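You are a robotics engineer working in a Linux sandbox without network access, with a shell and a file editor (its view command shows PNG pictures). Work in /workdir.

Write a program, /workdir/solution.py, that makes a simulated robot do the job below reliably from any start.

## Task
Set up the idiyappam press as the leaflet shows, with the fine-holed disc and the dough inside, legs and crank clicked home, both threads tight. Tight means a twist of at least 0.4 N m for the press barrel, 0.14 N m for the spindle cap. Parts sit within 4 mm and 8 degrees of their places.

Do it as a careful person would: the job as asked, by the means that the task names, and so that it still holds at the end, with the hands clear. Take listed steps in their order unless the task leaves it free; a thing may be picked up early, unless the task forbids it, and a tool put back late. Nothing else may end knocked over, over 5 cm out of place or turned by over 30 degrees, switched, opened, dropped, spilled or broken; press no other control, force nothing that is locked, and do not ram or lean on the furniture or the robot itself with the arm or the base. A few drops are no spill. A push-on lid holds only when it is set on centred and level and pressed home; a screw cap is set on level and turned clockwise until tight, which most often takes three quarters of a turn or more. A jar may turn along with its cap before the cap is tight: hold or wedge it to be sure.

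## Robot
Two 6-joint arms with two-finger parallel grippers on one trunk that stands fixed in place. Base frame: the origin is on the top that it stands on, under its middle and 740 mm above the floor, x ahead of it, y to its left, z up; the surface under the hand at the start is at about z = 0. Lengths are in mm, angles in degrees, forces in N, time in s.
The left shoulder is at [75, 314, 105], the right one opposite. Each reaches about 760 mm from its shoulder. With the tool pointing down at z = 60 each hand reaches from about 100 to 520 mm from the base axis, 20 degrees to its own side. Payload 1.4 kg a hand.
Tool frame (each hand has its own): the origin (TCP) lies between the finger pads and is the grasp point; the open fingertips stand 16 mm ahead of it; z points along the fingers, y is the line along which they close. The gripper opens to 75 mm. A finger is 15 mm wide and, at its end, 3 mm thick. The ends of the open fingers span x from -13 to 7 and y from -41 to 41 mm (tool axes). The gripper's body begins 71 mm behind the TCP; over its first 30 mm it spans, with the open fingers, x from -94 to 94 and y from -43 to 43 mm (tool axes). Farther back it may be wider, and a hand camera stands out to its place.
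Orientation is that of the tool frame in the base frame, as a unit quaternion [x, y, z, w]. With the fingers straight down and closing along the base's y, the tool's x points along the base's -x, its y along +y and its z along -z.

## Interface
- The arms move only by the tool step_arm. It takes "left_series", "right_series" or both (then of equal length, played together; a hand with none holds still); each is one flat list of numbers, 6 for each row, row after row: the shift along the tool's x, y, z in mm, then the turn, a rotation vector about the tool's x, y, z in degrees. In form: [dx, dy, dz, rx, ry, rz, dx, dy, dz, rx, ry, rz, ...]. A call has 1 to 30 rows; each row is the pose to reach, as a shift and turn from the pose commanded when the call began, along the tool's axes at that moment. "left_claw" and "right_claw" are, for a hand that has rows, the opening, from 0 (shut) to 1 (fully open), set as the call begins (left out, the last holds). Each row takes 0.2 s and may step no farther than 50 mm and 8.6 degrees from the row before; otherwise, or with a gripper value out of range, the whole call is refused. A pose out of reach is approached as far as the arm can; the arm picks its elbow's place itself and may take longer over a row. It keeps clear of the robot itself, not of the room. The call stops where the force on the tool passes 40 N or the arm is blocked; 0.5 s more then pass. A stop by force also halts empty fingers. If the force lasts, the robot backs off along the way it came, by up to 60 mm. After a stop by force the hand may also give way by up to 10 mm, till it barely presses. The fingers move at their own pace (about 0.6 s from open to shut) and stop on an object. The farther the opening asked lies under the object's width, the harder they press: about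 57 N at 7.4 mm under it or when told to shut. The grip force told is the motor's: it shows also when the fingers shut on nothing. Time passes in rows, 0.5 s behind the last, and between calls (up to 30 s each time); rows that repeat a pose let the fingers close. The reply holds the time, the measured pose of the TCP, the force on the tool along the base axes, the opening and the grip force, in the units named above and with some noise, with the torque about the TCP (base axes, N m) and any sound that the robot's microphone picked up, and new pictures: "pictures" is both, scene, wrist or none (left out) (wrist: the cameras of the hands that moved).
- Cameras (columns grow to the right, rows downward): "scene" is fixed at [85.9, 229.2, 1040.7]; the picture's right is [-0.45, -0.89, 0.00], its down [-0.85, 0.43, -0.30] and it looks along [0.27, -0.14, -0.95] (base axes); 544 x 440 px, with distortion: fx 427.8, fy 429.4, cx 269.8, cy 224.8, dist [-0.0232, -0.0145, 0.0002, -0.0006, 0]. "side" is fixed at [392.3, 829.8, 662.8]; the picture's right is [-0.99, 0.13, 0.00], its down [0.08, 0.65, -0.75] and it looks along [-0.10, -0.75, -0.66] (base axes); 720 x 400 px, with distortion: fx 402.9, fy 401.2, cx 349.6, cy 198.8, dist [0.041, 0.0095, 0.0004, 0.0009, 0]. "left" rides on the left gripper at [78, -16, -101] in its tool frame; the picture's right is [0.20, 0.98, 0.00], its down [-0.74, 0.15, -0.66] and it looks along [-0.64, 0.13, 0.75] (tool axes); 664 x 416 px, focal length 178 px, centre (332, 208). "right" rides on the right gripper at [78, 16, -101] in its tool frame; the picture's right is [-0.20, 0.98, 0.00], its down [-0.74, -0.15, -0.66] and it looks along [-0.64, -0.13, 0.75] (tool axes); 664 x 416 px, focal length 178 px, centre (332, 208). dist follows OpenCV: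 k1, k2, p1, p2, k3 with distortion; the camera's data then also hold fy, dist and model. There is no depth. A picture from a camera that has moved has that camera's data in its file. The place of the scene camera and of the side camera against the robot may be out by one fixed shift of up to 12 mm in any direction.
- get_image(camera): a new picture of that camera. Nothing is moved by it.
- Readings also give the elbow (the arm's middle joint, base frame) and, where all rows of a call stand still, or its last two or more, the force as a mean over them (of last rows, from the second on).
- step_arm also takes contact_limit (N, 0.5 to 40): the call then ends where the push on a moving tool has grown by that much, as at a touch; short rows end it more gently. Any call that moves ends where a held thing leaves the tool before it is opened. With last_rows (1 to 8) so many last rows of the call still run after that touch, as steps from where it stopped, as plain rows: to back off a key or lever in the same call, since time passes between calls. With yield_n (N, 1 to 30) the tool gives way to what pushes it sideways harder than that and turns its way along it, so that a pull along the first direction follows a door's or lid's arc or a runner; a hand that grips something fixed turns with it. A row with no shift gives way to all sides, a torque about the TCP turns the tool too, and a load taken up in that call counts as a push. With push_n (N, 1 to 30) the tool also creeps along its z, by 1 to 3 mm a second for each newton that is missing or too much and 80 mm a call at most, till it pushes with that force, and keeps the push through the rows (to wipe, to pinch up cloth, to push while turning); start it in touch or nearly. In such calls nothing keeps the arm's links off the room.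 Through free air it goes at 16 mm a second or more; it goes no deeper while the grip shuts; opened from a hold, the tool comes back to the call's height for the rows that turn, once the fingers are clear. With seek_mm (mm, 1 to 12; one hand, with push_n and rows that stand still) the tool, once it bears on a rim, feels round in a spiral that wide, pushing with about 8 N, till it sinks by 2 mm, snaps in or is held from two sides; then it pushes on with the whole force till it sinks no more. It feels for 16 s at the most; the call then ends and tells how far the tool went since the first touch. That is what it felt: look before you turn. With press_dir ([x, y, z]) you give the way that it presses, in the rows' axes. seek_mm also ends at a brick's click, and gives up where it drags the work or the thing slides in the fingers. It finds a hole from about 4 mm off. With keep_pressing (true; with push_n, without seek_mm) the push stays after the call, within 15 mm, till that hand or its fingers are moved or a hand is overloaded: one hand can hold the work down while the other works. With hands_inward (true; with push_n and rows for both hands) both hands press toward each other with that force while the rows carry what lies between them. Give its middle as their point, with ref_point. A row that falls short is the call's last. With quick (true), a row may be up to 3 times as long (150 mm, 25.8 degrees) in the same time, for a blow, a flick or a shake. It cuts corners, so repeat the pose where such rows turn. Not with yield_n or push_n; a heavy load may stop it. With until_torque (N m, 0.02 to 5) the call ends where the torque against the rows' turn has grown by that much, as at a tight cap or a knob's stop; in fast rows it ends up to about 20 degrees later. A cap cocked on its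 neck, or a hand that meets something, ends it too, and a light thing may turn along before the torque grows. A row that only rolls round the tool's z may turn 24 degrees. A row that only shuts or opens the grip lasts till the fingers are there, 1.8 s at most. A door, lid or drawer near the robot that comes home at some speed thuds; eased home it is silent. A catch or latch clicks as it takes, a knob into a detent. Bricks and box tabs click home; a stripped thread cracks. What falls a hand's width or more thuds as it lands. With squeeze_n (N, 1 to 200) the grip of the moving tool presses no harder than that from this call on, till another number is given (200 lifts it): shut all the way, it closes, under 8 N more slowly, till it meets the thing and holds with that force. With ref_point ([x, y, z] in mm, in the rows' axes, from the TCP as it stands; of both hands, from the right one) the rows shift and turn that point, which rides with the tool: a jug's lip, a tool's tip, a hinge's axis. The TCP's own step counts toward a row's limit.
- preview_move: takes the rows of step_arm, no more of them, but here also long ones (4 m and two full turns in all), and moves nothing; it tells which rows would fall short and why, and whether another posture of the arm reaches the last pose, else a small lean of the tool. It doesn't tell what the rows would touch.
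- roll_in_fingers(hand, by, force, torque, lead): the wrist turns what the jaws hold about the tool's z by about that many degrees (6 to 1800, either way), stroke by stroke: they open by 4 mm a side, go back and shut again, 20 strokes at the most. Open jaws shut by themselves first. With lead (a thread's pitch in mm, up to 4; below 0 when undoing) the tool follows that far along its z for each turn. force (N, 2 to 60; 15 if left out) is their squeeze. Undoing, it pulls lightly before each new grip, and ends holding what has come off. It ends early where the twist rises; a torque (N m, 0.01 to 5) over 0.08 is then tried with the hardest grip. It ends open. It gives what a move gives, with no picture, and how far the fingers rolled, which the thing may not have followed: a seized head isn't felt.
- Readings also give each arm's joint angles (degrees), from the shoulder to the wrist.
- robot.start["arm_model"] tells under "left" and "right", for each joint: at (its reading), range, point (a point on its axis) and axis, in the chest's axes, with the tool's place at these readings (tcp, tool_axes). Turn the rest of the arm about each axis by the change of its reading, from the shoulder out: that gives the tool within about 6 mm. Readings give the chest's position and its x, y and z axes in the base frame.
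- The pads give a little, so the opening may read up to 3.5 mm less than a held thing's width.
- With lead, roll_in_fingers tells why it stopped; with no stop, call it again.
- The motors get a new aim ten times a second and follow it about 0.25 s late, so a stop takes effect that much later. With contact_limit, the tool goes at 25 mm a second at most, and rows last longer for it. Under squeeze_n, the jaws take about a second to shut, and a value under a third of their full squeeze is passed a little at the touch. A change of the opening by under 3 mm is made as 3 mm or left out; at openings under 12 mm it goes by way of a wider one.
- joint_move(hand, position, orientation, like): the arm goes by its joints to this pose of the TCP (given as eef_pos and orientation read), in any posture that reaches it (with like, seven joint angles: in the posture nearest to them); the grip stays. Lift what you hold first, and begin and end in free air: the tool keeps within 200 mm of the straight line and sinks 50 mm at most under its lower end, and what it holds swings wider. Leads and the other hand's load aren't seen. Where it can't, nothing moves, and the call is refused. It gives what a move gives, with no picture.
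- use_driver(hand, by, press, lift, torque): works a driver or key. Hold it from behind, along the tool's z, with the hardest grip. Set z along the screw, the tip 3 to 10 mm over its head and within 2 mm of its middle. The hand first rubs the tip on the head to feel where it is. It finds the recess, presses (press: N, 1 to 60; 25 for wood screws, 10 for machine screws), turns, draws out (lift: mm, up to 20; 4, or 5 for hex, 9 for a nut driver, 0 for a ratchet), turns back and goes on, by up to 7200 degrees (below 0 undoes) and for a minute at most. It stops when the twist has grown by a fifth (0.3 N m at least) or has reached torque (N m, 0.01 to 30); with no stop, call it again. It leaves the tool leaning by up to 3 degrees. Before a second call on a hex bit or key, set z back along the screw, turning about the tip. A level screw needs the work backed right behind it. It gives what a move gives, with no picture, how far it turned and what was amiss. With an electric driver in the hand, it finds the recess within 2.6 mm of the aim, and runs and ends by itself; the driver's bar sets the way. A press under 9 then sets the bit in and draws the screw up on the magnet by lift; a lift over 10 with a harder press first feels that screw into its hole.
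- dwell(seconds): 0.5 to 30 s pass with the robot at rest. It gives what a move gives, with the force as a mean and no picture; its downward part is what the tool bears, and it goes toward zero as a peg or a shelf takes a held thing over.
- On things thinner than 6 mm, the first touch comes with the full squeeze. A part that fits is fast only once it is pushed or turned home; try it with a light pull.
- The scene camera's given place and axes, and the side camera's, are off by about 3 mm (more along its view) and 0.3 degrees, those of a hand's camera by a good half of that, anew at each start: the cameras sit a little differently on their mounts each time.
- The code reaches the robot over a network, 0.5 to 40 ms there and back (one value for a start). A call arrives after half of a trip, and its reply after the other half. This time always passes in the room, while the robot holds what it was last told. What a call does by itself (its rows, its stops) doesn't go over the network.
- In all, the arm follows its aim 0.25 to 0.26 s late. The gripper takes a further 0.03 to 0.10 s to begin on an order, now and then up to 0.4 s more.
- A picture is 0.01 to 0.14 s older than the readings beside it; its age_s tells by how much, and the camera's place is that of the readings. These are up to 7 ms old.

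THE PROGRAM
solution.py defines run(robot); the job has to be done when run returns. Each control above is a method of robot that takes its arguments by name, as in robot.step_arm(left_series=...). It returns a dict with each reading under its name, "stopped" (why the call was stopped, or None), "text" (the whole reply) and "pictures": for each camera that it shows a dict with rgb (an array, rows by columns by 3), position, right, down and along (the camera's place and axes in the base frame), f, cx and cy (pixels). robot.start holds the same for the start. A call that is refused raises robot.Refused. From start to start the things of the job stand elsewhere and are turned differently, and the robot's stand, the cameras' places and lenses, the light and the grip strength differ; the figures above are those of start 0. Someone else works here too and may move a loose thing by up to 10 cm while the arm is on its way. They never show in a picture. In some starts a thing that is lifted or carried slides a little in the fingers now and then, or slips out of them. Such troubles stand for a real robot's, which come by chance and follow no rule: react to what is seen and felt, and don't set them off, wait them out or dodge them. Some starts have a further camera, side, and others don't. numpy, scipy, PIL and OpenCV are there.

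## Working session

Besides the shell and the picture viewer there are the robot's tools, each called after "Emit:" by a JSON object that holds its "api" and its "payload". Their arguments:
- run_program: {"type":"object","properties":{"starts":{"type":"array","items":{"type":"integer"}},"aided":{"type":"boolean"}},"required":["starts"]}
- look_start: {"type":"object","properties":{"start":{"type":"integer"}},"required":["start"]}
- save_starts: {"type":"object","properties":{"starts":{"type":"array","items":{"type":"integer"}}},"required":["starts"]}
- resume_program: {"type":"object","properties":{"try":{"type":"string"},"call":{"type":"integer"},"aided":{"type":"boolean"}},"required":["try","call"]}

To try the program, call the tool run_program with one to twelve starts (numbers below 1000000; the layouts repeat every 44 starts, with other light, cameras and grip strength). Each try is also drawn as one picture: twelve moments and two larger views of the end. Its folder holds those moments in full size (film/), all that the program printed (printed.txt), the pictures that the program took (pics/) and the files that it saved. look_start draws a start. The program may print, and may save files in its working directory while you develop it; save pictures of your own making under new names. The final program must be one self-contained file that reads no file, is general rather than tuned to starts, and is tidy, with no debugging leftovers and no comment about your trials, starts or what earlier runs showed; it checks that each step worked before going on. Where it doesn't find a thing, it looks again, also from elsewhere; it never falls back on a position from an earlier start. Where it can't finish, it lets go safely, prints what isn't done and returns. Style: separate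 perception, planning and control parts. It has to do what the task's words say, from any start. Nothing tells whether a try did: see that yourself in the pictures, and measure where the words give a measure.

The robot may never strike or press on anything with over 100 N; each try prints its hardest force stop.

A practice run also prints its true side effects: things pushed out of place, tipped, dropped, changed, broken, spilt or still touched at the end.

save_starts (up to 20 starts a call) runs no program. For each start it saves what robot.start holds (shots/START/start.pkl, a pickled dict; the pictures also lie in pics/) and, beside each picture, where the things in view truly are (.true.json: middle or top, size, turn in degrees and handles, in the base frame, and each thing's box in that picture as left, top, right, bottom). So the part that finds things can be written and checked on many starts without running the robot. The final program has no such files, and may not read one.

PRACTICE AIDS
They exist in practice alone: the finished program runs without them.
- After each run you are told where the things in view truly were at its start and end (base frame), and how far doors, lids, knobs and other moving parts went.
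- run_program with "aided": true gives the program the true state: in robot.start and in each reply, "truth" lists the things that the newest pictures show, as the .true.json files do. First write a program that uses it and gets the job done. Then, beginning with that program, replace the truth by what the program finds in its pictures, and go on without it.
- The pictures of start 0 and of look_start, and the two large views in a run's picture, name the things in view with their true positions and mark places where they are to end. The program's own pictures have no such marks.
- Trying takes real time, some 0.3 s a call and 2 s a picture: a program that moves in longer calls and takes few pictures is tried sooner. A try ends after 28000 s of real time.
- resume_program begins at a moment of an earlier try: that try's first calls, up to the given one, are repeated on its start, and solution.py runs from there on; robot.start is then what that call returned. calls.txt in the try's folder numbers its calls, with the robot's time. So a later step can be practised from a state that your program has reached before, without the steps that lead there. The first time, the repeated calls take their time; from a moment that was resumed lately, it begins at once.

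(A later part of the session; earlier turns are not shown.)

```bash
cd /workdir; cat src/s00_head.py src/s10_geom.py src/s20_models.py
```

```text
"""Sets up an idiyappam press with a two-armed robot, following the leaflet.

Lengths are in mm, angles in degrees, forces in N; poses are 4x4 matrices in the base frame.
The file is laid out as geometry, models of the things, perception, planning, control, the job.
"""
import functools
import itertools
from dataclasses import dataclass, field

import cv2
import numpy as np
from scipy.spatial import ConvexHull
from scipy.spatial.transform import Rotation
# ======================================================================================
# Geometry and kinematics
# ======================================================================================

UP = np.array([0.0, 0.0, 1.0])


def rot(vector):
    """Rotation matrix of a rotation vector given in degrees."""
    return cv2.Rodrigues(np.radians(np.asarray(vector, float)))[0]


def rotvec(matrix):
    return Rotation.from_matrix(matrix[:3, :3]).as_rotvec(degrees=True)


def pose(place=(0, 0, 0), turn=None):
    matrix = np.eye(4)
    matrix[:3, 3] = place
    if turn is not None:
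        matrix[:3, :3] = turn
    return matrix


def upright(place, yaw=0.0):
    return pose(place, rot([0, 0, yaw]))


def inverse(matrix):
    return pose(-matrix[:3, :3].T @ matrix[:3, 3], matrix[:3, :3].T)


def apply(matrix, points):
    return np.asarray(points, float) @ matrix[:3, :3].T + matrix[:3, 3]


def shifted(matrix, shift):
    return pose(shift) @ matrix


def turn_about(pivot, vector):
    """The motion that turns space about a point."""
    turn = rot(vector)
    return pose(pivot - turn @ pivot, turn)


def yaw_of(matrix):
    return np.degrees(np.arctan2(matrix[1, 0] - matrix[0, 1], matrix[0, 0] + matrix[1, 1]))


def lean_of(matrix):
    return np.degrees(np.arccos(np.clip(matrix[2, 2], -1, 1)))


def bearing(vector):
    return np.degrees(np.arctan2(vector[1], vector[0]))


def polar(radius, angle, z=0.0):
    return np.array([radius * np.cos(np.radians(angle)), radius * np.sin(np.radians(angle)), z])


def wrap(angle, period=360.0):
    return (angle + period / 2) % period - period / 2


def norm(vector):
    return np.linalg.norm(vector, axis=-1)


def tool_turn(heading, tilt):
    """Fingers closing level, leaning from straight down toward the heading by the tilt."""
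    return rot([0, 0, heading]) @ rot([0, 180 - tilt, 0])


def heading_of(tool):
    return bearing(tool[:3, 1]) - 90


def tilt_of(tool):
    return bearing((-tool[2, 2], -tool[2, 0]))


class Kinematics:
    """One arm: base yaw, three parallel pitch joints, wrist yaw and wrist roll."""

    SHOULDER, UPPER_ARM, FOREARM, WRIST = (20, 0, 0), (0, 0, 264), (245, 0, 60), (74, 0, 0)
    TCP = np.array([44.0, 0.0, 166.3])
    FLANGE = rot([0, 90, 0])
    LOW = np.array([-148.0, -88, -66, -88, -88, -118])
    HIGH = np.array([148.0, 118, 85, 88, 88, 118])
    MASSES = (1.4, 1.0, 0.45, 0.35, 0.7)

    def __init__(self, base):
        self.base = np.asarray(base, float)

    def chain(self, q):
        """Points on the joints' axes, the axes, and the tool's pose."""
        points, axes = [self.base], [UP]
        turn, place = rot([0, 0, q[0]]), self.base
        for link, angle in zip((self.SHOULDER, self.UPPER_ARM, self.FOREARM), q[1:4]):
            place = place + turn @ link
            points.append(place)
            axes.append(turn[:, 1])
            turn = turn @ rot([0, angle, 0])
        place = place + turn @ self.WRIST
        points += [place, place]
        axes.append(-turn[:, 2])
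        turn = turn @ rot([0, 0, -q[4]])
        axes.append(turn[:, 0])
        turn = turn @ rot([q[5], 0, 0]) @ self.FLANGE
        return np.array(points), np.array(axes), pose(place + turn @ self.TCP, turn)

    def tool(self, q):
        return self.chain(q)[2]

    def jacobian(self, q, point):
        """Shift (mm) of a point on the tool and turn (degrees) for a degree of each joint."""
        points, axes, _ = self.chain(q)
        return np.vstack([np.radians(np.cross(axes, point - points).T), axes.T])

    def joints(self, tool):
        """Joint angles for a pose; beyond reach the elbow comes out straight, past its limit."""
        wrist = apply(tool, -self.TCP) - self.base
        yaw = bearing(wrist)
        hand = rot([0, 0, -yaw]) @ tool[:3, :3] @ self.FLANGE.T
        pitch = np.arctan2(-hand[2, 0], hand[0, 0])
        out = np.hypot(*wrist[:2]) - self.SHOULDER[0] - self.WRIST[0] * np.cos(pitch)
        up = wrist[2] + self.WRIST[0] * np.sin(pitch)
        upper, fore, span = self.UPPER_ARM[2], norm(self.FOREARM), np.hypot(out, up)
        bend = np.arccos(np.clip((upper ** 2 + span ** 2 - fore ** 2) / (2 * upper * span), -1, 1))
        shoulder = np.pi / 2 - np.arctan2(up, out) - bend
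        forearm = (np.arctan2(self.FOREARM[2], self.FOREARM[0])
                   - np.arctan2(up - upper * np.cos(shoulder), out - upper * np.sin(shoulder)))
        return np.r_[yaw, np.degrees([shoulder, forearm - shoulder, pitch - forearm,
                                      -np.arcsin(np.clip(hand[1, 0], -1, 1)),
                                      np.arctan2(-hand[1, 2], hand[1, 1])])]

    def margin(self, q):
        """Degrees to the nearest joint limit."""
        return min((q - self.LOW).min(), (self.HIGH - q).min())

    def gravity(self, q, load=0.0):
        """Torques (N m) that the arm's weight, and a load (kg) at the TCP, put on the joints."""
        points, axes, tool = self.chain(q)
        centres = [*(points[1:4] + points[2:5]) / 2, points[4], apply(tool, (-35, 0, -85))]
        weights = [*zip(range(1, 6), self.MASSES, centres), (5, load, tool[:3, 3])]
        lever = np.cross(UP, axes)
        return np.array([sum(-9.81e-3 * mass * (centre - points[j]) @ lever[j]
                             for link, mass, centre in weights if link >= j) for j in range(6)])
# ======================================================================================
# Models of the things: convex solids in each thing's own frame, z up from its foot
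# ======================================================================================

LEG_CIRCLE = 62.0
LEG_SPOTS = [polar(LEG_CIRCLE, angle) for angle in (90, 210, 330)]


class Hull:
    """A convex solid that hides what lies behind it and stands in the way."""

    def __init__(self, corners, grown=0.0):
        self.corners = np.asarray(corners, float)
        self.planes = np.unique(ConvexHull(self.corners).equations.round(3), axis=0)
        self.planes[:, 3] -= grown
        self.centre = (self.corners.min(0) + self.corners.max(0)) / 2
        self.radius = norm(self.corners - self.centre).max() + max(grown, 0.0)

    def hides(self, eye, points):
        rays = points - eye
        along = ((self.centre - eye) @ rays.T / (rays ** 2).sum(1)).clip(0, 1)
        hidden = norm(eye + along[:, None] * rays - self.centre) < self.radius
        if hidden.any():
            slope = rays[hidden] @ self.planes[:, :3].T
            slope[slope == 0] = 1e-9
            cut = -(self.planes[:, :3] @ eye + self.planes[:, 3]) / slope
            enter = np.where(slope < 0, cut, 0).max(1)
            hidden[hidden] = enter < np.where(slope > 0, cut, 1).min(1).clip(max=1)
        return hidden

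    def distance(self, points):
        """How far the points lie outside at the least; below zero inside."""
        return (points @ self.planes[:, :3].T + self.planes[:, 3]).max(-1)


class Cup(Hull):
    """A round solid with a bore, into which one can look from above."""

    def __init__(self, corners, grown, bore):
        super().__init__(corners, grown)
        self.bore, self.top = bore, self.corners[:, 2].max()

    def hides(self, eye, points):
        share = (eye[2] - self.top) / np.maximum(eye[2] - points[:, 2:], 1e-6)
        through = ((norm((eye + share * (points - eye))[:, :2]) < self.bore - 0.5)
                   & (norm(points[:, :2]) < self.bore) & (eye[2] > self.top))
        return super().hides(eye, points) & ~through


class Prism:
    """A convex polygon (or a single point) rounded by a radius and drawn up from z0 to z1."""

    def __init__(self, radius, z0, z1, colour=None, corners=((0, 0),), foot_radius=None,
                 frame=np.eye(4), edges="top foot sides", bore=None):
        self.radius, self.z0, self.z1, self.colour = radius, z0, z1, colour
        self.foot_radius = foot_radius or radius
        self.frame, self.edges = frame, edges
        self.corners = np.array([(x, y, 0.0) for x, y, *_ in corners])
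        core, normal = self.outline(max(radius / 4, 1.0), straights=False)
        rims = apply(frame, np.vstack(self.rims(core, normal)))
        self.hull = Cup(rims, -0.4, bore) if bore else Hull(rims, -0.4)
        self.skin = self.skin_points(6.0)

    def outline(self, step, straights=True):
        """Core points and outward normals round the outline, counterclockwise."""
        count, core, angles = len(self.corners), [], []
        for i, corner in enumerate(self.corners):
            ahead = self.corners[(i + 1) % count] - corner
            first = bearing(corner - self.corners[i - 1]) - 90
            sweep = (bearing(ahead) - 90 - first) % 360 or 360
            steps = max(int(np.radians(sweep) * self.radius / step), int(sweep / 24), 2)
            core += [corner] * steps
            angles += list(first + sweep * np.arange(steps) / steps)
            steps = int(np.ceil(norm(ahead) / step)) if straights else int(count > 1)
            core += [corner + ahead * k / steps for k in range(steps)]
            angles += [first + sweep] * steps
        angles = np.radians(angles)
        return np.array(core), np.c_[np.cos(angles), np.sin(angles), 0 * angles]

    def rims(self, core, normal):
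        return (core + normal * self.foot_radius + UP * self.z0,
                core + normal * self.radius + UP * self.z1)

    def skin_points(self, step):
        """Points over the sides and the top."""
        foot, top = self.rims(*self.outline(step))
        middle = top.mean(0)
        rings = [foot + (top - foot) * share
                 for share in np.linspace(0, 1, 2 + int((self.z1 - self.z0) / step))]
        rings += [middle + (top[::2] - middle) * share
                  for share in np.arange(0, 1, 2 * step / norm(top - middle).max())]
        return apply(self.frame, np.vstack(rings))

    def contour(self, eye, step):
        """Points and tangents of the outline as seen from an eye."""
        eye = apply(inverse(self.frame), eye)
        core, normal = self.outline(step)
        foot, top = self.rims(core, normal)
        flare = (self.radius - self.foot_radius) / (self.z1 - self.z0)
        facing = ((eye - top) * (normal - flare * UP)).sum(1)
        tangent = np.cross(UP, normal)
        points, tangents = [np.zeros((0, 3))], [np.zeros((0, 3))]
        for name, rim, face_seen in (("top", top, eye[2] > self.z1), ("foot", foot, eye[2] < self.z0)):
            if name in self.edges:
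                keep = (facing > 0) != face_seen
                if name == "top" and "crease" in self.edges:
                    keep |= facing > 0
                points.append(rim[keep])
                tangents.append(tangent[keep])
        if "sides" in self.edges:
            count = int((self.z1 - self.z0) / step)
            for i in np.flatnonzero((facing > 0) != (np.roll(facing, 1) > 0)):
                share = facing[i] / (facing[i] - facing[i - 1])
                between = normal[i] + share * (normal[i - 1] - normal[i])
                low, high = self.rims(core[i], between / norm(between))
                points.append(low + np.outer((np.arange(count) + 0.5) / max(count, 1), high - low))
                tangents.append(np.tile((high - low) / norm(high - low), (count, 1)))
        return apply(self.frame, np.vstack(points)), np.vstack(tangents) @ self.frame[:3, :3].T

    def surface(self, count):
        """Points spread through the solid, which show its colour from any side."""
        core, normal = self.outline(max(self.radius / 3, 1.0))
        pick = np.linspace(0, len(core), count, endpoint=False).astype(int)
        spread = (np.arange(count) * 0.618) % 1
        rise = 0.15 + 0.8 * ((np.arange(count) * 0.382 + 0.3) % 1)
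        middle = self.corners.mean(0)
        rim = core[pick] + normal[pick] * self.radius
        points = middle + (rim - middle) * (0.5 + 0.35 * spread[:, None])
        return apply(self.frame, points + np.outer(self.z0 + rise * (self.z1 - self.z0), UP))


@dataclass
class Shape:
    solids: list
    holes: list = field(default_factory=list)      # (x, y, z, radius) of circles seen from above
    period: float = 0.0                            # yaw after which it looks the same; 0 if round

    def contour(self, eye, step):
        """Points and tangents of the outline that an eye sees, and the feature each belongs to."""
        parts = [solid.contour(eye, step) for solid in self.solids]
        for x, y, z, radius in self.holes:
            if eye[2] > z + 0.1 * np.hypot(eye[0] - x, eye[1] - y):
                count = max(int(2 * np.pi * radius / step), 20)
                angles = np.arange(count) * 2 * np.pi / count
                normal = np.c_[np.cos(angles), np.sin(angles), 0 * angles]
                parts.append((normal * radius + (x, y, z), np.cross(UP, normal)))
        source = np.repeat(np.arange(len(parts)), [len(points) for points, _ in parts])
        points, tangents = (np.vstack(arrays) for arrays in zip(*parts))
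        seen = ~np.any([solid.hull.hides(eye, points) for solid in self.solids], axis=0)
        return points[seen], tangents[seen], source[seen]

    def core(self):
        """The part of the shape that is round about the axis of its first round solid."""
        round_ones = [s for s in self.solids if len(s.corners) == 1 and s.frame[2, 2] == 1]
        axis = round_ones[0].corners[0]
        return Shape([solid for solid in round_ones if norm(solid.corners[0] - axis) < 1],
                     [hole for hole in self.holes if norm(hole[:2] - axis[:2]) < 1]), axis


def box_corners(half_x, half_y):
    return [(half_x, half_y), (-half_x, half_y), (-half_x, -half_y), (half_x, -half_y)]


SHAPES = {
    "tray": Shape([Prism(14.8, 1.8, 10.7, "dark", box_corners(135, 120))], period=180),
    "board": Shape([Prism(81.8, 0.8, 20, "yellow")],
                   [(x, y, 20, 5.2) for x, y, _ in LEG_SPOTS], period=120),
    "leg": Shape([Prism(5, 0, 13, edges=""), Prism(9, 13, 23, "black", edges="sides"),
                  Prism(6.95, 23, 82.5, edges="sides top"),
                  Prism(3, 82.5, 93, foot_radius=4.8, edges="top")]),
    "dish": Shape([Prism(49.3, 0, 18.8, "pale", foot_radius=44, edges="top crease")]),
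    "bracket": Shape([Prism(12, 0, 4.5, "yellow", LEG_SPOTS, edges="top crease"),
                      Prism(29, 4.5, 21, "yellow", edges="top crease sides", bore=26)],
                     [(x, y, 4.5, 4.8) for x, y, _ in LEG_SPOTS] + [(0, 0, 21, 26)], period=120),
    "disc": Shape([Prism(23.85, 0, 4, "yellow", edges="top crease")]),
    "barrel": Shape([Prism(24, 0, 78.7, "yellow", edges="top sides", bore=20.7),
                     Prism(7.3, 32, 65.5, "dark", frame=pose((0, 0, 52), rot([0, 90, 0])),
                           edges="top sides")], [(0, 0, 79.2, 20.7)], period=360),
    "dough": Shape([Prism(19.1, 3.5, 51, "pale")]),
    "piston": Shape([Prism(20, 0, 8.5, "yellow", edges="top crease"),
                     Prism(6.3, 8.5, 23.2, "yellow", edges="top sides")]),
    "cap": Shape([Prism(29, 0, 14, "yellow", edges="top crease"),
                  Prism(10.6, 16, 24, "yellow", edges="foot sides"), Prism(5, 24, 54, edges="sides"),
                  Prism(8, 54, 57.5, edges="top foot"), Prism(4.2, 57.5, 69, edges="top sides")]),
    "crank": Shape([Prism(9.15, 12, 36, "red", [(56, 0)], edges="top sides"),
                    Prism(10.5, 0, 16, "pale", edges="top crease sides"),
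                    Prism(5.5, 0, 3, None, [(10, 0), (56, 0)], edges="top")], period=360),
}


@dataclass(eq=False)
class Thing:
    kind: str
    pose: np.ndarray

    @property
    def shape(self):
        return SHAPES[self.kind]

    @property
    def place(self):
        return self.pose[:3, 3].copy()

    def hulls(self):
        if self.kind == "tray":
            return []
        return [(solid.hull, self.pose) for solid in self.shape.solids]

    def skin(self):
        if self.kind == "tray":
            solid = self.shape.solids[0]
            core, normal = solid.outline(6.0)
            return apply(self.pose, core + normal * (solid.radius - 3) + solid.z1 * UP)
        return apply(self.pose, np.vstack([solid.skin for solid in self.shape.solids]))


@dataclass(frozen=True)
class Handling:
    """How a part is gripped, and the heights of its foot over the table as it goes in."""

    height: float              # of the tool's tip over the foot
    width: float               # between the shut fingers
    opening: float             # of the fingers as they come
    parting: float             # of the fingers as they leave
    mass: float                # kg
    entry: float               # where it first meets the press
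    let_go: float              # where the fingers part
    home: float                # where it ends
    push: float = 0.0          # the most that it is pushed with
    squeeze: float = 200.0
    offset: float = 0.0        # of the grip from the axis
    flare: float = 0.0         # of the wall that is gripped


HANDLING = {
    "leg": Handling(68, 13, 40, 36, 0.10, 20, 7, 7, push=22),
    "dish": Handling(14, 2.8, 25, 14, 0.06, 101, 20, 20, push=3, offset=48, flare=9),
    "bracket": Handling(16, 57.3, 75, 75, 0.40, 101, 90, 90, push=8),
    "disc": Handling(8, 45.8, 62, 58, 0.05, 111, 113, 95),
    "barrel": Handling(72, 47, 68, 68, 0.30, 111, 105, 99, push=8),
    "dough": Handling(46, 34, 55, 48, 0.07, 179, 145, 99, squeeze=4),
    "piston": Handling(19, 12, 30, 20, 0.13, 179, 157, 153),
    "cap": Handling(11.5, 57.3, 75, 75, 0.20, 179, 175, 169, push=8),
    "crank": Handling(13, 20.5, 42, 40, 0.06, 239, 227, 227, push=24),
}


def finger_hull(side, grown):
    """A shut finger in the tool frame, on the +y or the -y side."""
    corners = [(7, 16.5, 3), (-8, 16.5, 3), (11, -57, 30), (-62, -35, 20), (-92, -57, 30)]
    return Hull([(x, side * y, z) for x, z, thick in corners for y in (0, thick)], grown)


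FINGERS = {(side, grown): finger_hull(side, grown) for side in (1, -1) for grown in (0, 2)}
PALM = [Hull([(x, y, z) for x in (-94, 11) for y in (-48, 48) for z in (-57, -88)], grown=2.0),
        Hull([polar(31, a, z) - (44, 0, 0) for a in range(0, 360, 30) for z in (-88, -215)])]
CAMERA_STALK = Hull([(x, y, z) for x, y, z in itertools.product((-20, 100), (-30, 30), (-84, -128))])
TIP = np.array([-1.0, 0.0, 10.0])          # the point of the tool that is set on a part's axis
TIP_DEPTH = 8.0                            # how far the fingers reach below it


def gripper_hulls(gap, grown=0):
    """The fingers and the palm in the tool frame."""
    return ([(FINGERS[side, grown], pose((0, side * gap / 2, 0))) for side in (1, -1)]
            + [(hull, np.eye(4)) for hull in PALM])
```

```bash
cd /workdir; cat src/s30_vision.py src/s40_search.py src/s50_bench.py
```

```text
# ======================================================================================
# Perception: pictures, and the fitting of the models' outlines to them
# ======================================================================================

def camera_pose(picture):
    axes = np.array([picture["right"], picture["down"], picture["along"]], float).T
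    return pose(picture["position"], Rotation.from_matrix(axes).as_matrix())


def sample(image, pixels, mode=cv2.INTER_LINEAR):
    """Image values at an array of pixel positions, zero outside the image."""
    flat = pixels.reshape(-1, 2).astype(np.float32)
    padded = np.zeros((-(-len(flat) // 1024) * 1024, 2), np.float32)
    padded[:len(flat)] = flat
    values = cv2.remap(image, padded.reshape(-1, 1024, 2), None, mode)
    return values.reshape(len(padded), *image.shape[2:])[:len(flat)].reshape(
        pixels.shape[:-1] + image.shape[2:])


def tints(rgb):
    """Brightness, yellowness and redness, as logarithms."""
    red, green, blue = np.moveaxis(np.log(rgb + 4), -1, 0)
    return np.stack([(red + green) / 2, (red + green) / 2 - blue, red - green], -1)


def thinned(source, count):
    """A mask that keeps no more than so many evenly spread points of each feature."""
    sizes = np.unique(source, return_counts=True)[1]
    return np.concatenate([(np.arange(n) + 0.5) % (n / min(n, count)) < 1 for n in sizes] + [[]]) > 0


class Rig:
    """What is learnt about one camera and, for a hand's camera, about the arm that bears it."""

    SAG = np.array([0.0, 0.05, 0.02, 0.35, 0.3, 0.0])          # degrees for each N m
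    PLAY = np.array([0.14, 0.03, 0.01, 0.02, 0.08, 0.06])      # degrees that a link trails its motor
    ARM_SPREAD = (1, 1, 1, 3, 2.5, 2.5, 2, 2, 3, 0.2, 0.2, 0.2, 15, 8, 4, 0.6, 1.2, 0.01)
    FIXED_SPREAD = (1e-3,) * 6 + (8, 8, 8, 0.4, 0.4, 0.4) + (1e-3,) * 6

    def __init__(self, mount, kinematics=None):
        self.mount, self.kinematics = mount, kinematics
        self.errors = np.zeros(18)     # joint zeros; shift and turn of the camera; of the arm's foot
        self.spread = np.array(self.ARM_SPREAD if kinematics else self.FIXED_SPREAD, float)
        self.table_tints = None

    def bend(self, q, drag=0.0, load=0.0):
        """How far the links lie from their motors, by weight and by play in the gears."""
        return self.SAG * self.kinematics.gravity(q, load) - self.PLAY * drag

    def foot(self):
        return shifted(turn_about(self.kinematics.base, self.errors[15:]), self.errors[12:15])

    def camera(self):
        return self.mount @ pose(self.errors[6:9], rot(self.errors[9:12]))

    def chain(self, q):
        """As the kinematics' chain, with the errors taken in."""
        points, axes, tool = self.kinematics.chain(q + self.errors[:6])
        foot = self.foot()
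        return apply(foot, points), axes @ foot[:3, :3].T, foot @ tool

    def learn_table(self, views, points):
        """Takes the brighter half of what shows at these points as the table's colour."""
        found = np.vstack([tints(sample(view.image, view.project(points))[view.visible(points)])
                           for view in views])
        self.table_tints = np.median(found[found[:, 0] >= np.median(found[:, 0])], axis=0)


def twists_about(pivot, axes):
    """Twists (columns) of a mm along each axis, then of a degree about each axis."""
    return np.c_[np.r_[axes.T, np.zeros((3, 3))], np.radians(np.c_[np.cross(pivot, axes), axes].T)]


class View:
    """One picture with the pose of its camera and the parts of the hand that stood in its way."""

    DIRECTIONS = 8

    def __init__(self, picture, rig, joints=None, own_hulls=()):
        self.rig, self.joints, self.own_hulls = rig, joints, list(own_hulls)
        self.jitter = np.zeros(6)
        self.image = cv2.GaussianBlur(picture["rgb"].astype(np.float32), (0, 0), 0.6)
        self.size = np.array(self.image.shape[1::-1])
        self.focal = np.array([picture["f"], picture.get("fy", picture["f"])])
        self.centre = np.array([picture["cx"], picture["cy"]]) - 0.5
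        self.dist = picture.get("dist")
        self.maps = {}
        self.update()

    def update(self):
        """Works out the camera's pose, and how it moves with each unknown of the rig."""
        self.twists = np.zeros((6, 18))
        self.tool = np.eye(4)
        if self.joints is not None:
            points, axes, self.tool = self.rig.chain(self.joints + self.jitter)
            self.twists[:, :6] = np.radians(np.c_[np.cross(points, axes), axes].T)
            self.twists[:, 12:] = twists_about(points[0], np.eye(3))
        self.pose = self.tool @ self.rig.camera()
        self.eye = self.pose[:3, 3]
        self.twists[:, 6:12] = twists_about(self.eye, self.pose[:3, :3].T)

    def project(self, points):
        local = (points - self.eye) @ self.pose[:3, :3]
        flat = local[..., :2] / np.maximum(local[..., 2:], 1e-3)
        if self.dist is not None:
            k1, k2, p1, p2, k3 = self.dist
            x, y = np.moveaxis(flat.clip(-1.2, 1.2), -1, 0)
            r2 = x * x + y * y
            gain = 1 + r2 * (k1 + r2 * (k2 + r2 * k3))
            flat = np.stack([x * gain + 2 * p1 * x * y + p2 * (r2 + 2 * x * x),
                             y * gain + 2 * p2 * x * y + p1 * (r2 + 2 * y * y)], -1)
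        return flat.clip(-50, 50) * self.focal + self.centre

    def inside(self, pixels, border=4):
        return ((pixels > border) & (pixels < self.size - 1 - border)).all(-1)

    def visible(self, points, things=()):
        """Which points lie in the picture and are hidden by neither the hand nor the things."""
        seen = self.inside(self.project(points))
        hulls = [(hull, self.tool @ frame) for hull, frame in self.own_hulls]
        for hull, frame in hulls + [item for thing in things for item in thing.hulls()]:
            if seen.any():
                back = inverse(frame)
                seen[seen] = ~hull.hides(apply(back, self.eye), apply(back, points[seen]))
        return seen

    def outline(self, shape, frame):
        """The outline of a shape at a pose as this camera would see it, in the shape's frame."""
        eye = apply(inverse(frame), self.eye)
        return shape.contour(eye, max(2.0 * norm(eye) / self.focal[0], 1.2))

    def contour(self, thing, things, count=70):
        """Points and tangents of the outline of a thing that nothing hides, in its own frame."""
        points, tangents, source = self.outline(thing.shape, thing.pose)
        keep = np.flatnonzero(self.visible(apply(thing.pose, points), set(things) - {thing}))
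        keep = keep[thinned(source[keep], count)]
        return points[keep], tangents[keep]

    def normals(self, points, tangents):
        pixels = self.project(points)
        along = self.project(points + 0.5 * tangents) - pixels
        along /= np.maximum(norm(along), 1e-9)[..., None]
        return pixels, along[..., ::-1] * (1, -1)

    def nearest_edges(self, pixels, normals, reach):
        """Offset of the likeliest edge from each outline point, and how distinct it is."""
        steps = np.arange(-2 * np.ceil(reach) - 2, 2 * np.ceil(reach) + 3) / 2
        line = pixels[:, None] + steps[:, None] * normals[:, None]
        side = 0.8 * normals[:, None, ::-1] * (1, -1)
        colours = sum(sample(self.image, line + k * side, cv2.INTER_CUBIC) for k in (-1, 0, 1)) / 3
        slope = norm(colours[:, 2:] - colours[:, :-2])
        slope[~(self.inside(line[:, 2:], 1) & self.inside(line[:, :-2], 1))] = 0
        left, mid, right = slope[:, :-2], slope[:, 1:-1], slope[:, 2:]
        clear = self.distinctness(mid, colours[:, 2:-2])
        merit = (((mid > left) & (mid >= right)) * clear * np.sqrt(mid)
                 * np.exp(-2 * (steps[2:-2] / reach) ** 2))
        best = np.arange(len(pixels)), merit.argmax(1)
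        bend = np.minimum(left[best] - 2 * mid[best] + right[best], -1e-6)
        offset = steps[2:-2][best[1]] + (0.25 * (left[best] - right[best]) / bend).clip(-0.5, 0.5)
        return offset, np.where(merit[best] > 0, clear[best], 0.0)

    @staticmethod
    def distinctness(slope, colours):
        return slope ** 2 / (slope ** 2 + (0.035 * norm(colours) + 3.0) ** 2)

    def leverage(self, points, normals):
        """Pixels that each point moves along its normal for a twist of space (mm, radians)."""
        local = (points - self.eye) @ self.pose[:3, :3]
        scaled = normals * self.focal / local[:, 2:]
        pull = np.c_[scaled, -(scaled * local[:, :2]).sum(1) / local[:, 2]] @ self.pose[:3, :3].T
        return np.c_[pull, np.cross(points, pull)]

    def map(self, name):
        """A picture of bytes: the evidence of a colour, or where the hand leaves the sight open."""
        if name not in self.maps:
            values = self.open_sight() if name == "open" else self.evidence(name)
            self.maps[name] = (255 * values).astype(np.uint8)
        return self.maps[name]

    def open_sight(self):
        grid = np.mgrid[4:self.size[1]:8, 4:self.size[0]:8][::-1].reshape(2, -1).T
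        rays = np.c_[(grid - self.centre) / self.focal, np.ones(len(grid))]
        points = apply(self.pose, 400 * rays)
        seen = self.visible(points) | ~self.inside(self.project(points))
        seen = seen.reshape(len(range(4, self.size[1], 8)), -1).astype(np.uint8)
        return cv2.resize(seen, tuple(self.size), interpolation=cv2.INTER_NEAREST)

    def evidence(self, colour):
        bright, yellow, red = np.moveaxis(tints(self.image) - self.rig.table_tints, -1, 0)
        brass = (yellow + 0.4 * np.minimum(bright, 0) - 0.18) / 0.08
        margin = {"yellow": np.minimum(brass, (0.65 - red) / 0.1),
                  "pale": np.minimum((0.2 - yellow) / 0.06, (bright + 0.85) / 0.15),
                  "dark": np.minimum((-0.6 - bright) / 0.15, -brass),
                  "black": (-1.7 - bright) / 0.2, "red": (red - 0.6) / 0.1}[colour]
        return 0.5 + 0.5 * np.tanh(margin / 2)

    def edge_maps(self, slack):
        """For each direction, how distinct an edge lies within slack pixels."""
        if slack not in self.maps:
            across, down = (cv2.Sobel(self.image, -1, *order, scale=0.125) for order in ((1, 0), (0, 1)))
            xx, yy, xy = (across ** 2).sum(-1), (down ** 2).sum(-1), (across * down).sum(-1)
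            slope, twice = np.sqrt(xx + yy), np.arctan2(2 * xy, xx - yy)
            ridge = slope >= 0.8 * cv2.dilate(slope, np.ones((3, 3)))
            clear = 255 * self.distinctness(slope, self.image) * ridge
            disc = cv2.getStructuringElement(cv2.MORPH_ELLIPSE, (2 * slack + 1,) * 2)
            self.maps[slack] = np.array([
                cv2.dilate((clear * np.cos(twice - angle).clip(0) ** 2).astype(np.uint8), disc)
                for angle in np.arange(self.DIRECTIONS, dtype=np.float32) * 2 * np.pi / self.DIRECTIONS])
        return self.maps[slack]

    def look_up(self, maps, channels, points):
        """Values (0 to 1) of a stack of maps where points show, and whether they do."""
        pixels = self.project(points)
        u, v = np.moveaxis(pixels.round().astype(int).clip(0, self.size - 1), -1, 0)
        seen = self.inside(pixels) & (self.map("open")[v, u] > 0)
        return maps[channels, v, u] * seen / 255, seen


class Freedom:
    """How far a set of things may have moved together: spreads of shift and turn about a frame."""

    def __init__(self, things, spread, frame=None):
        self.things, self.spread = list(things), np.maximum(np.array(spread, float), 1e-3)
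        self.frame = pose(self.things[0].place) if frame is None else frame
        self.value = np.zeros(6)

    def twists(self):
        return twists_about(self.frame[:3, 3], self.frame[:3, :3].T)

    def move(self, step):
        motion = self.frame @ pose(step[:3], rot(step[3:])) @ inverse(self.frame)
        for thing in self.things:
            thing.pose = motion @ thing.pose
        self.frame = shifted(self.frame, self.frame[:3, :3] @ step[:3])
        self.value += step


def on_table(thing, shift, yaw, rise=0.0):
    turns = thing.shape.period or lean_of(thing.pose) > 10
    return Freedom([thing], (shift, shift, rise, 0, 0, yaw if turns else 0))


JITTER = np.array([0.10, 0.06, 0.06, 0.10, 0.10, 0.10])        # joint errors that no model explains


def fit(views, things, freedoms, reaches=(3, 2, 1.5), rigs=(), others=(), jitter=0.0):
    """Moves things and, if asked, the views and the rigs' errors till outlines lie on the edges.

    Reaches are the search ranges in pixels of the successive rounds; others only hide things.
    """
    loose = views if jitter else []
    spreads = ([free.spread for free in freedoms] + [JITTER * jitter] * len(loose)
               + [rig.spread for rig in rigs])
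    bounds = np.cumsum([0] + [len(spread) for spread in spreads])
    slot = {owner: np.arange(bounds[i], bounds[i + 1])
            for i, owner in enumerate([*freedoms, *loose, *rigs])}
    prior = np.concatenate(spreads) ** -2.0
    for reach in reaches:
        pairs = [(view, thing, *view.contour(thing, [*things, *others]))
                 for view in views for thing in things]
        for _ in range(3):
            value = np.concatenate([free.value for free in freedoms] + [view.jitter for view in loose]
                                   + [rig.errors for rig in rigs])
            matrix, gradient = np.diag(prior), -prior * value
            for view, thing, points, tangents in pairs:
                blocks = [(free, free.twists()) for free in freedoms if thing in free.things]
                blocks += [(view, -view.twists[:, :6])] * (view in loose)
                blocks += [(view.rig, -view.twists)] * (view.rig in rigs)
                if len(points) < 6 or not blocks:
                    continue
                points = apply(thing.pose, points)
                pixels, normals = view.normals(points, tangents @ thing.pose[:3, :3].T)
                offset, clear = view.nearest_edges(pixels, normals, reach)
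                weight = clear / (1 + (offset / (0.35 * reach)) ** 2)
                weight *= min(1.0, 40 / len(points)) / (0.3 * reach) ** 2
                rows = view.leverage(points, normals) @ np.hstack([twists for _, twists in blocks])
                index = np.concatenate([slot[owner] for owner, _ in blocks])
                matrix[np.ix_(index, index)] += rows.T @ (rows * weight[:, None])
                gradient[index] += rows.T @ (weight * offset)
            step = np.linalg.solve(matrix, gradient)
            for free in freedoms:
                free.move(step[slot[free]])
            for rig in rigs:
                rig.errors += step[slot[rig]]
            for view in loose:
                view.jitter += step[slot[view]]
            for view in views:
                view.update()


def match(views, thing, others=()):
    """How well the pictures bear a thing out, from 0 to 1: by its outline and by its colours."""
    edges, colours = [np.zeros(6)], []
    for view in views:
        points, tangents = view.contour(thing, others)
        if len(points) >= 8:
            pixels, normals = view.normals(apply(thing.pose, points), tangents @ thing.pose[:3, :3].T)
            offset, clear = view.nearest_edges(pixels, normals, 1.5)
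            edges.append(clear * np.exp(-0.5 * (offset / 0.7) ** 2))
        for solid in thing.shape.solids:
            if solid.colour:
                points = apply(thing.pose, solid.surface(16))
                seen = view.visible(points, set(others) - {thing})
                colours.append(sample(view.map(solid.colour), view.project(points))[seen] / 255)
    colours = np.concatenate(colours)
    return float(np.concatenate(edges).mean() * (0.3 + 0.7 * (colours.sum() + 1) / (len(colours) + 2)))
# ======================================================================================
# Perception: searching the table for things
# ======================================================================================

WORK_AREA = np.array([(140.0, -620.0), (560.0, 640.0)])


def grid(area, step):
    (x0, y0), (x1, y1) = area
    return np.mgrid[x0:x1:step, y0:y1:step, 0:1].reshape(3, -1).T


def around(place, radius):
    return np.array([place[:2] - radius, place[:2] + radius])


def likeness(views, shape, turn, places, slack):
    """A quick measure of how well a shape shows at each of some places that lie close together."""
    frame = pose(places.mean(0), turn)
    sums, counts = np.zeros((2, 2, len(places)))
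    for view in views:
        if not view.inside(view.project(frame[:3, 3]), -60):
            continue
        points, tangents, source = view.outline(shape, frame)
        keep = thinned(source, 48 // len(set(source)))
        points, tangents = points[keep] @ turn.T, tangents[keep] @ turn.T
        normals = view.normals(points + frame[:3, 3], tangents)[1]
        directions = np.rint(bearing(normals.T) / 180 * View.DIRECTIONS).astype(int) % View.DIRECTIONS
        probes = [(0, view.edge_maps(slack), directions, points)]
        probes += [(1, view.map(solid.colour)[None], 0, solid.surface(8) @ turn.T)
                   for solid in shape.solids if solid.colour]
        for cue, maps, channels, offsets in probes:
            values, seen = view.look_up(maps, channels, places[:, None] + offsets)
            sums[cue] += values.mean(1)
            counts[cue] += seen.mean(1)
    edges, colours = sums / (counts + 0.3)
    return edges * (0.3 + 0.7 * colours)


def scan(views, shape, turns, places, slack, count):
    """The poses at which a shape shows best, no two of them at the same spot."""
    cells = np.unique((places[:, :2] - places[0, :2]) // 110 @ (1, 100), return_inverse=True)[1]
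    scores = np.zeros((len(turns), len(places)))
    for (i, turn), cell in itertools.product(enumerate(turns), range(cells.max() + 1)):
        scores[i, cells == cell] = likeness(views, shape, turn, places[cells == cell], slack)
    poses = []
    for _ in range(count):
        i, j = np.unravel_index(scores.argmax(), scores.shape)
        poses.append(pose(places[j], turns[i]))
        scores[:, norm(places - places[j]) < 15] = 0
    return poses


def yaws(period, step):
    return [rot([0, 0, yaw]) for yaw in np.arange(0, period or 1, step)]


def vacant(places, things):
    """The places that lie in none of the things."""
    for thing in things:
        for hull, frame in thing.hulls():
            local = apply(inverse(frame), places) * (1, 1, 0) + hull.centre * UP
            places = places[hull.distance(local) > 3]
    return places


def standing(views, kind, area, height, others, count):
    """Things of a kind that may stand upright in an area, with how well each matches, best first."""
    shape = SHAPES[kind]
    core, axis = shape.core()
    places = vacant(grid(area, 4.0) + height * UP, others) - axis
    found = []
    for spot in scan(views, core, yaws(0, 1), places, 1, count):
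        poses = [turn_about(apply(spot, axis), rotvec(turn)) @ spot for turn in yaws(shape.period, 6)]
        best = max(poses, key=lambda p: likeness(views, shape, p[:3, :3], p[None, :3, 3], 1)[0])
        thing = Thing(kind, best)
        fit(views, [thing], [on_table(thing, 4, 6)], (3, 2), others=others)
        found.append((match(views, thing, others), thing))
    return sorted(found, key=lambda entry: -entry[0])


def find_trays(views):
    """The two trays, left one first."""
    places = grid(WORK_AREA + [(90, 110), (-90, -110)], 10.0)
    trays = []
    for _ in range(2):
        tray = Thing("tray", scan(views, SHAPES["tray"], yaws(180, 5), places, 3, 1)[0])
        fit(views, [tray], [on_table(tray, 10, 5)], (5, 3, 2))
        trays.append(tray)
        places = places[norm(places - tray.place) > 260]
    return sorted(trays, key=lambda tray: -tray.place[1])


def coarseness(views, disc, others):
    """How dark the darkest patch on a disc's face is: fine holes leave hardly any."""
    spots = np.mgrid[-26:26, -26:26, 4:5].reshape(3, -1).T
    face, points = norm(spots[:, :2]) < 20, apply(disc.pose, spots)
    depths = []
    for view in sorted(views, key=lambda view: norm(view.eye - disc.place) ** 2 / view.eye[2]):
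        if len(depths) < 3 and view.visible(points[face], set(others) - {disc}).all():
            light = sample(view.image, view.project(points))[:, :2].mean(1)
            light = cv2.GaussianBlur(light.reshape(52, 52), (0, 0), 1.0).ravel()[face]
            depths.append(1 - light.min() / np.median(light))
    return np.mean(depths) if depths else 1.0
# ======================================================================================
# Perception: what is known of the table, and keeping it up to date
# ======================================================================================

class Setback(Exception):
    """Something did not go as meant; the step has to be looked at and tried again."""


KIT = (("bracket", 1, 4), ("dish", 1, 4), ("barrel", 1, 4), ("cap", 1, 4), ("disc", 3, 14),
       ("piston", 1, 4), ("dough", 1, 4), ("crank", 1, 4), ("leg", 3, 7))    # kind, number, foot height
FOUND = 0.4                # match over several views from which a thing counts as found
SEEN = 0.3                 # match in one view from which a thing counts as still there
FINE_HOLES = 0.26          # coarseness below which a disc is the fine-holed one


class Bench:
    """The trays, the press as far as it is built (the board first), and the loose parts."""

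    def __init__(self, scene):
        scene.rig.learn_table([scene], grid(WORK_AREA, 20.0))
        quality, board = standing([scene], "board", WORK_AREA, 0, [], 3)[0]
        if quality < FOUND:
            raise Setback("the board is not in sight")
        self.trays, self.press, self.loose, self.spares = find_trays([scene]), [board], [], []
        fit([scene], self.things, [on_table(thing, 5, 2) for thing in self.things], (3, 2), [scene.rig])

    @property
    def board(self):
        return self.press[0]

    @property
    def things(self):
        return self.trays + self.press + self.loose + self.spares

    def without(self, *things):
        return [thing for thing in self.things if thing not in things]

    def extent(self, border):
        points = np.vstack([thing.skin()[:, :2] for thing in (*self.trays, self.board)])
        return np.array([points.min(0) - border, points.max(0) + border])

    def calibrate(self, rig, views, scene):
        """Finds a first estimate of an arm's errors from the outlines of the trays and the board."""
        table = grid(WORK_AREA, 20.0)
        rig.learn_table(views, table[sample(scene.map("pale"), scene.project(table)) > 128])
        marks = self.trays + [self.board]
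        guesses = np.random.default_rng(0).normal(size=(6, 18)) * rig.spread * 0.7
        for rig.errors in [np.zeros(18), *guesses]:
            for view in views:
                view.jitter[:] = 0
                view.update()
            fit(views, marks, [], (30, 20, 12), [rig], jitter=0.3)
            fit(views, marks, [], (8, 5, 3), [rig], jitter=1.0)
            if np.mean([match(views, mark) for mark in marks]) > FOUND:
                return
        raise Setback("a hand's pictures do not agree with the scene camera's")

    def adjust(self, views, reaches):
        """Fits all things and all rigs to all views at once."""
        fit(views, self.things, [on_table(thing, 4, 2) for thing in self.things], reaches,
            list({view.rig: None for view in views}), jitter=1.0)

    def find_kit(self, views):
        for kind, number, height in KIT:
            for quality, thing in standing(views, kind, self.extent(20), height, self.things, number + 2):
                taken = [other for other in self.loose if other.kind == kind]
                if quality > FOUND and len(taken) < number and all(
                        norm(other.place - thing.place) > 15 for other in taken):
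                    self.loose.append(thing)
        self.spares = [thing for thing in self.loose
                       if thing.kind == "disc" and coarseness(views, thing, self.things) > FINE_HOLES]
        self.loose = [thing for thing in self.loose if thing not in self.spares]

    def landmarks(self, view, subjects):
        return [thing for thing in self.without(*subjects)
                if thing.kind == "tray" or norm((thing.place - view.eye)[:2]) < 300]

    def sight(self, views, subjects, freedom, held=()):
        """Refits some things and, by what stands around, the views; tells how well they match."""
        fit(views, subjects + self.landmarks(views[-1], subjects), [freedom], (4, 2.5, 1.5),
            others=held, jitter=3.0)
        return max(match(views[-1:], thing, [*self.things, *held]) for thing in subjects)

    def sight_part(self, views, part):
        return self.sight(views, [part], on_table(part, 2.0, 3.0, 0.3))

    def sight_press(self, views, held=()):
        return self.sight(views, self.press, Freedom(self.press, (1.5, 1.5, 0, 0, 0, 2.0)), held)

    def sight_fitted(self, views, part):
        """Checks a part just set into the press; gives its match, and a copy that is where it shows."""
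        self.sight_press(views, [part])
        copy = Thing(part.kind, part.pose)
        spread = (2, 2, 2, 2, 2, 4 * bool(part.shape.period))
        fit(views, [copy], [Freedom([copy], spread)], (4, 2.5, 1.5), others=self.press)
        return match(views, copy, self.press), copy


def sight_held(view, part, grip, others):
    """Refits a part in the fingers; gives its match and its pose in the tool's frame."""
    part.pose = view.tool @ grip
    frame = upright(apply(view.tool, TIP), heading_of(view.tool))
    spread = (1.5, 0.7, 3, 3, 3, 2) if part.kind == "dish" else (0.6, 0.3, 3, 0.5, 2, 0.5)
    fit([view], [part], [Freedom([part], spread, frame)], (5, 3, 2, 1.5))
    return match([view], part, others), inverse(view.tool) @ part.pose
```

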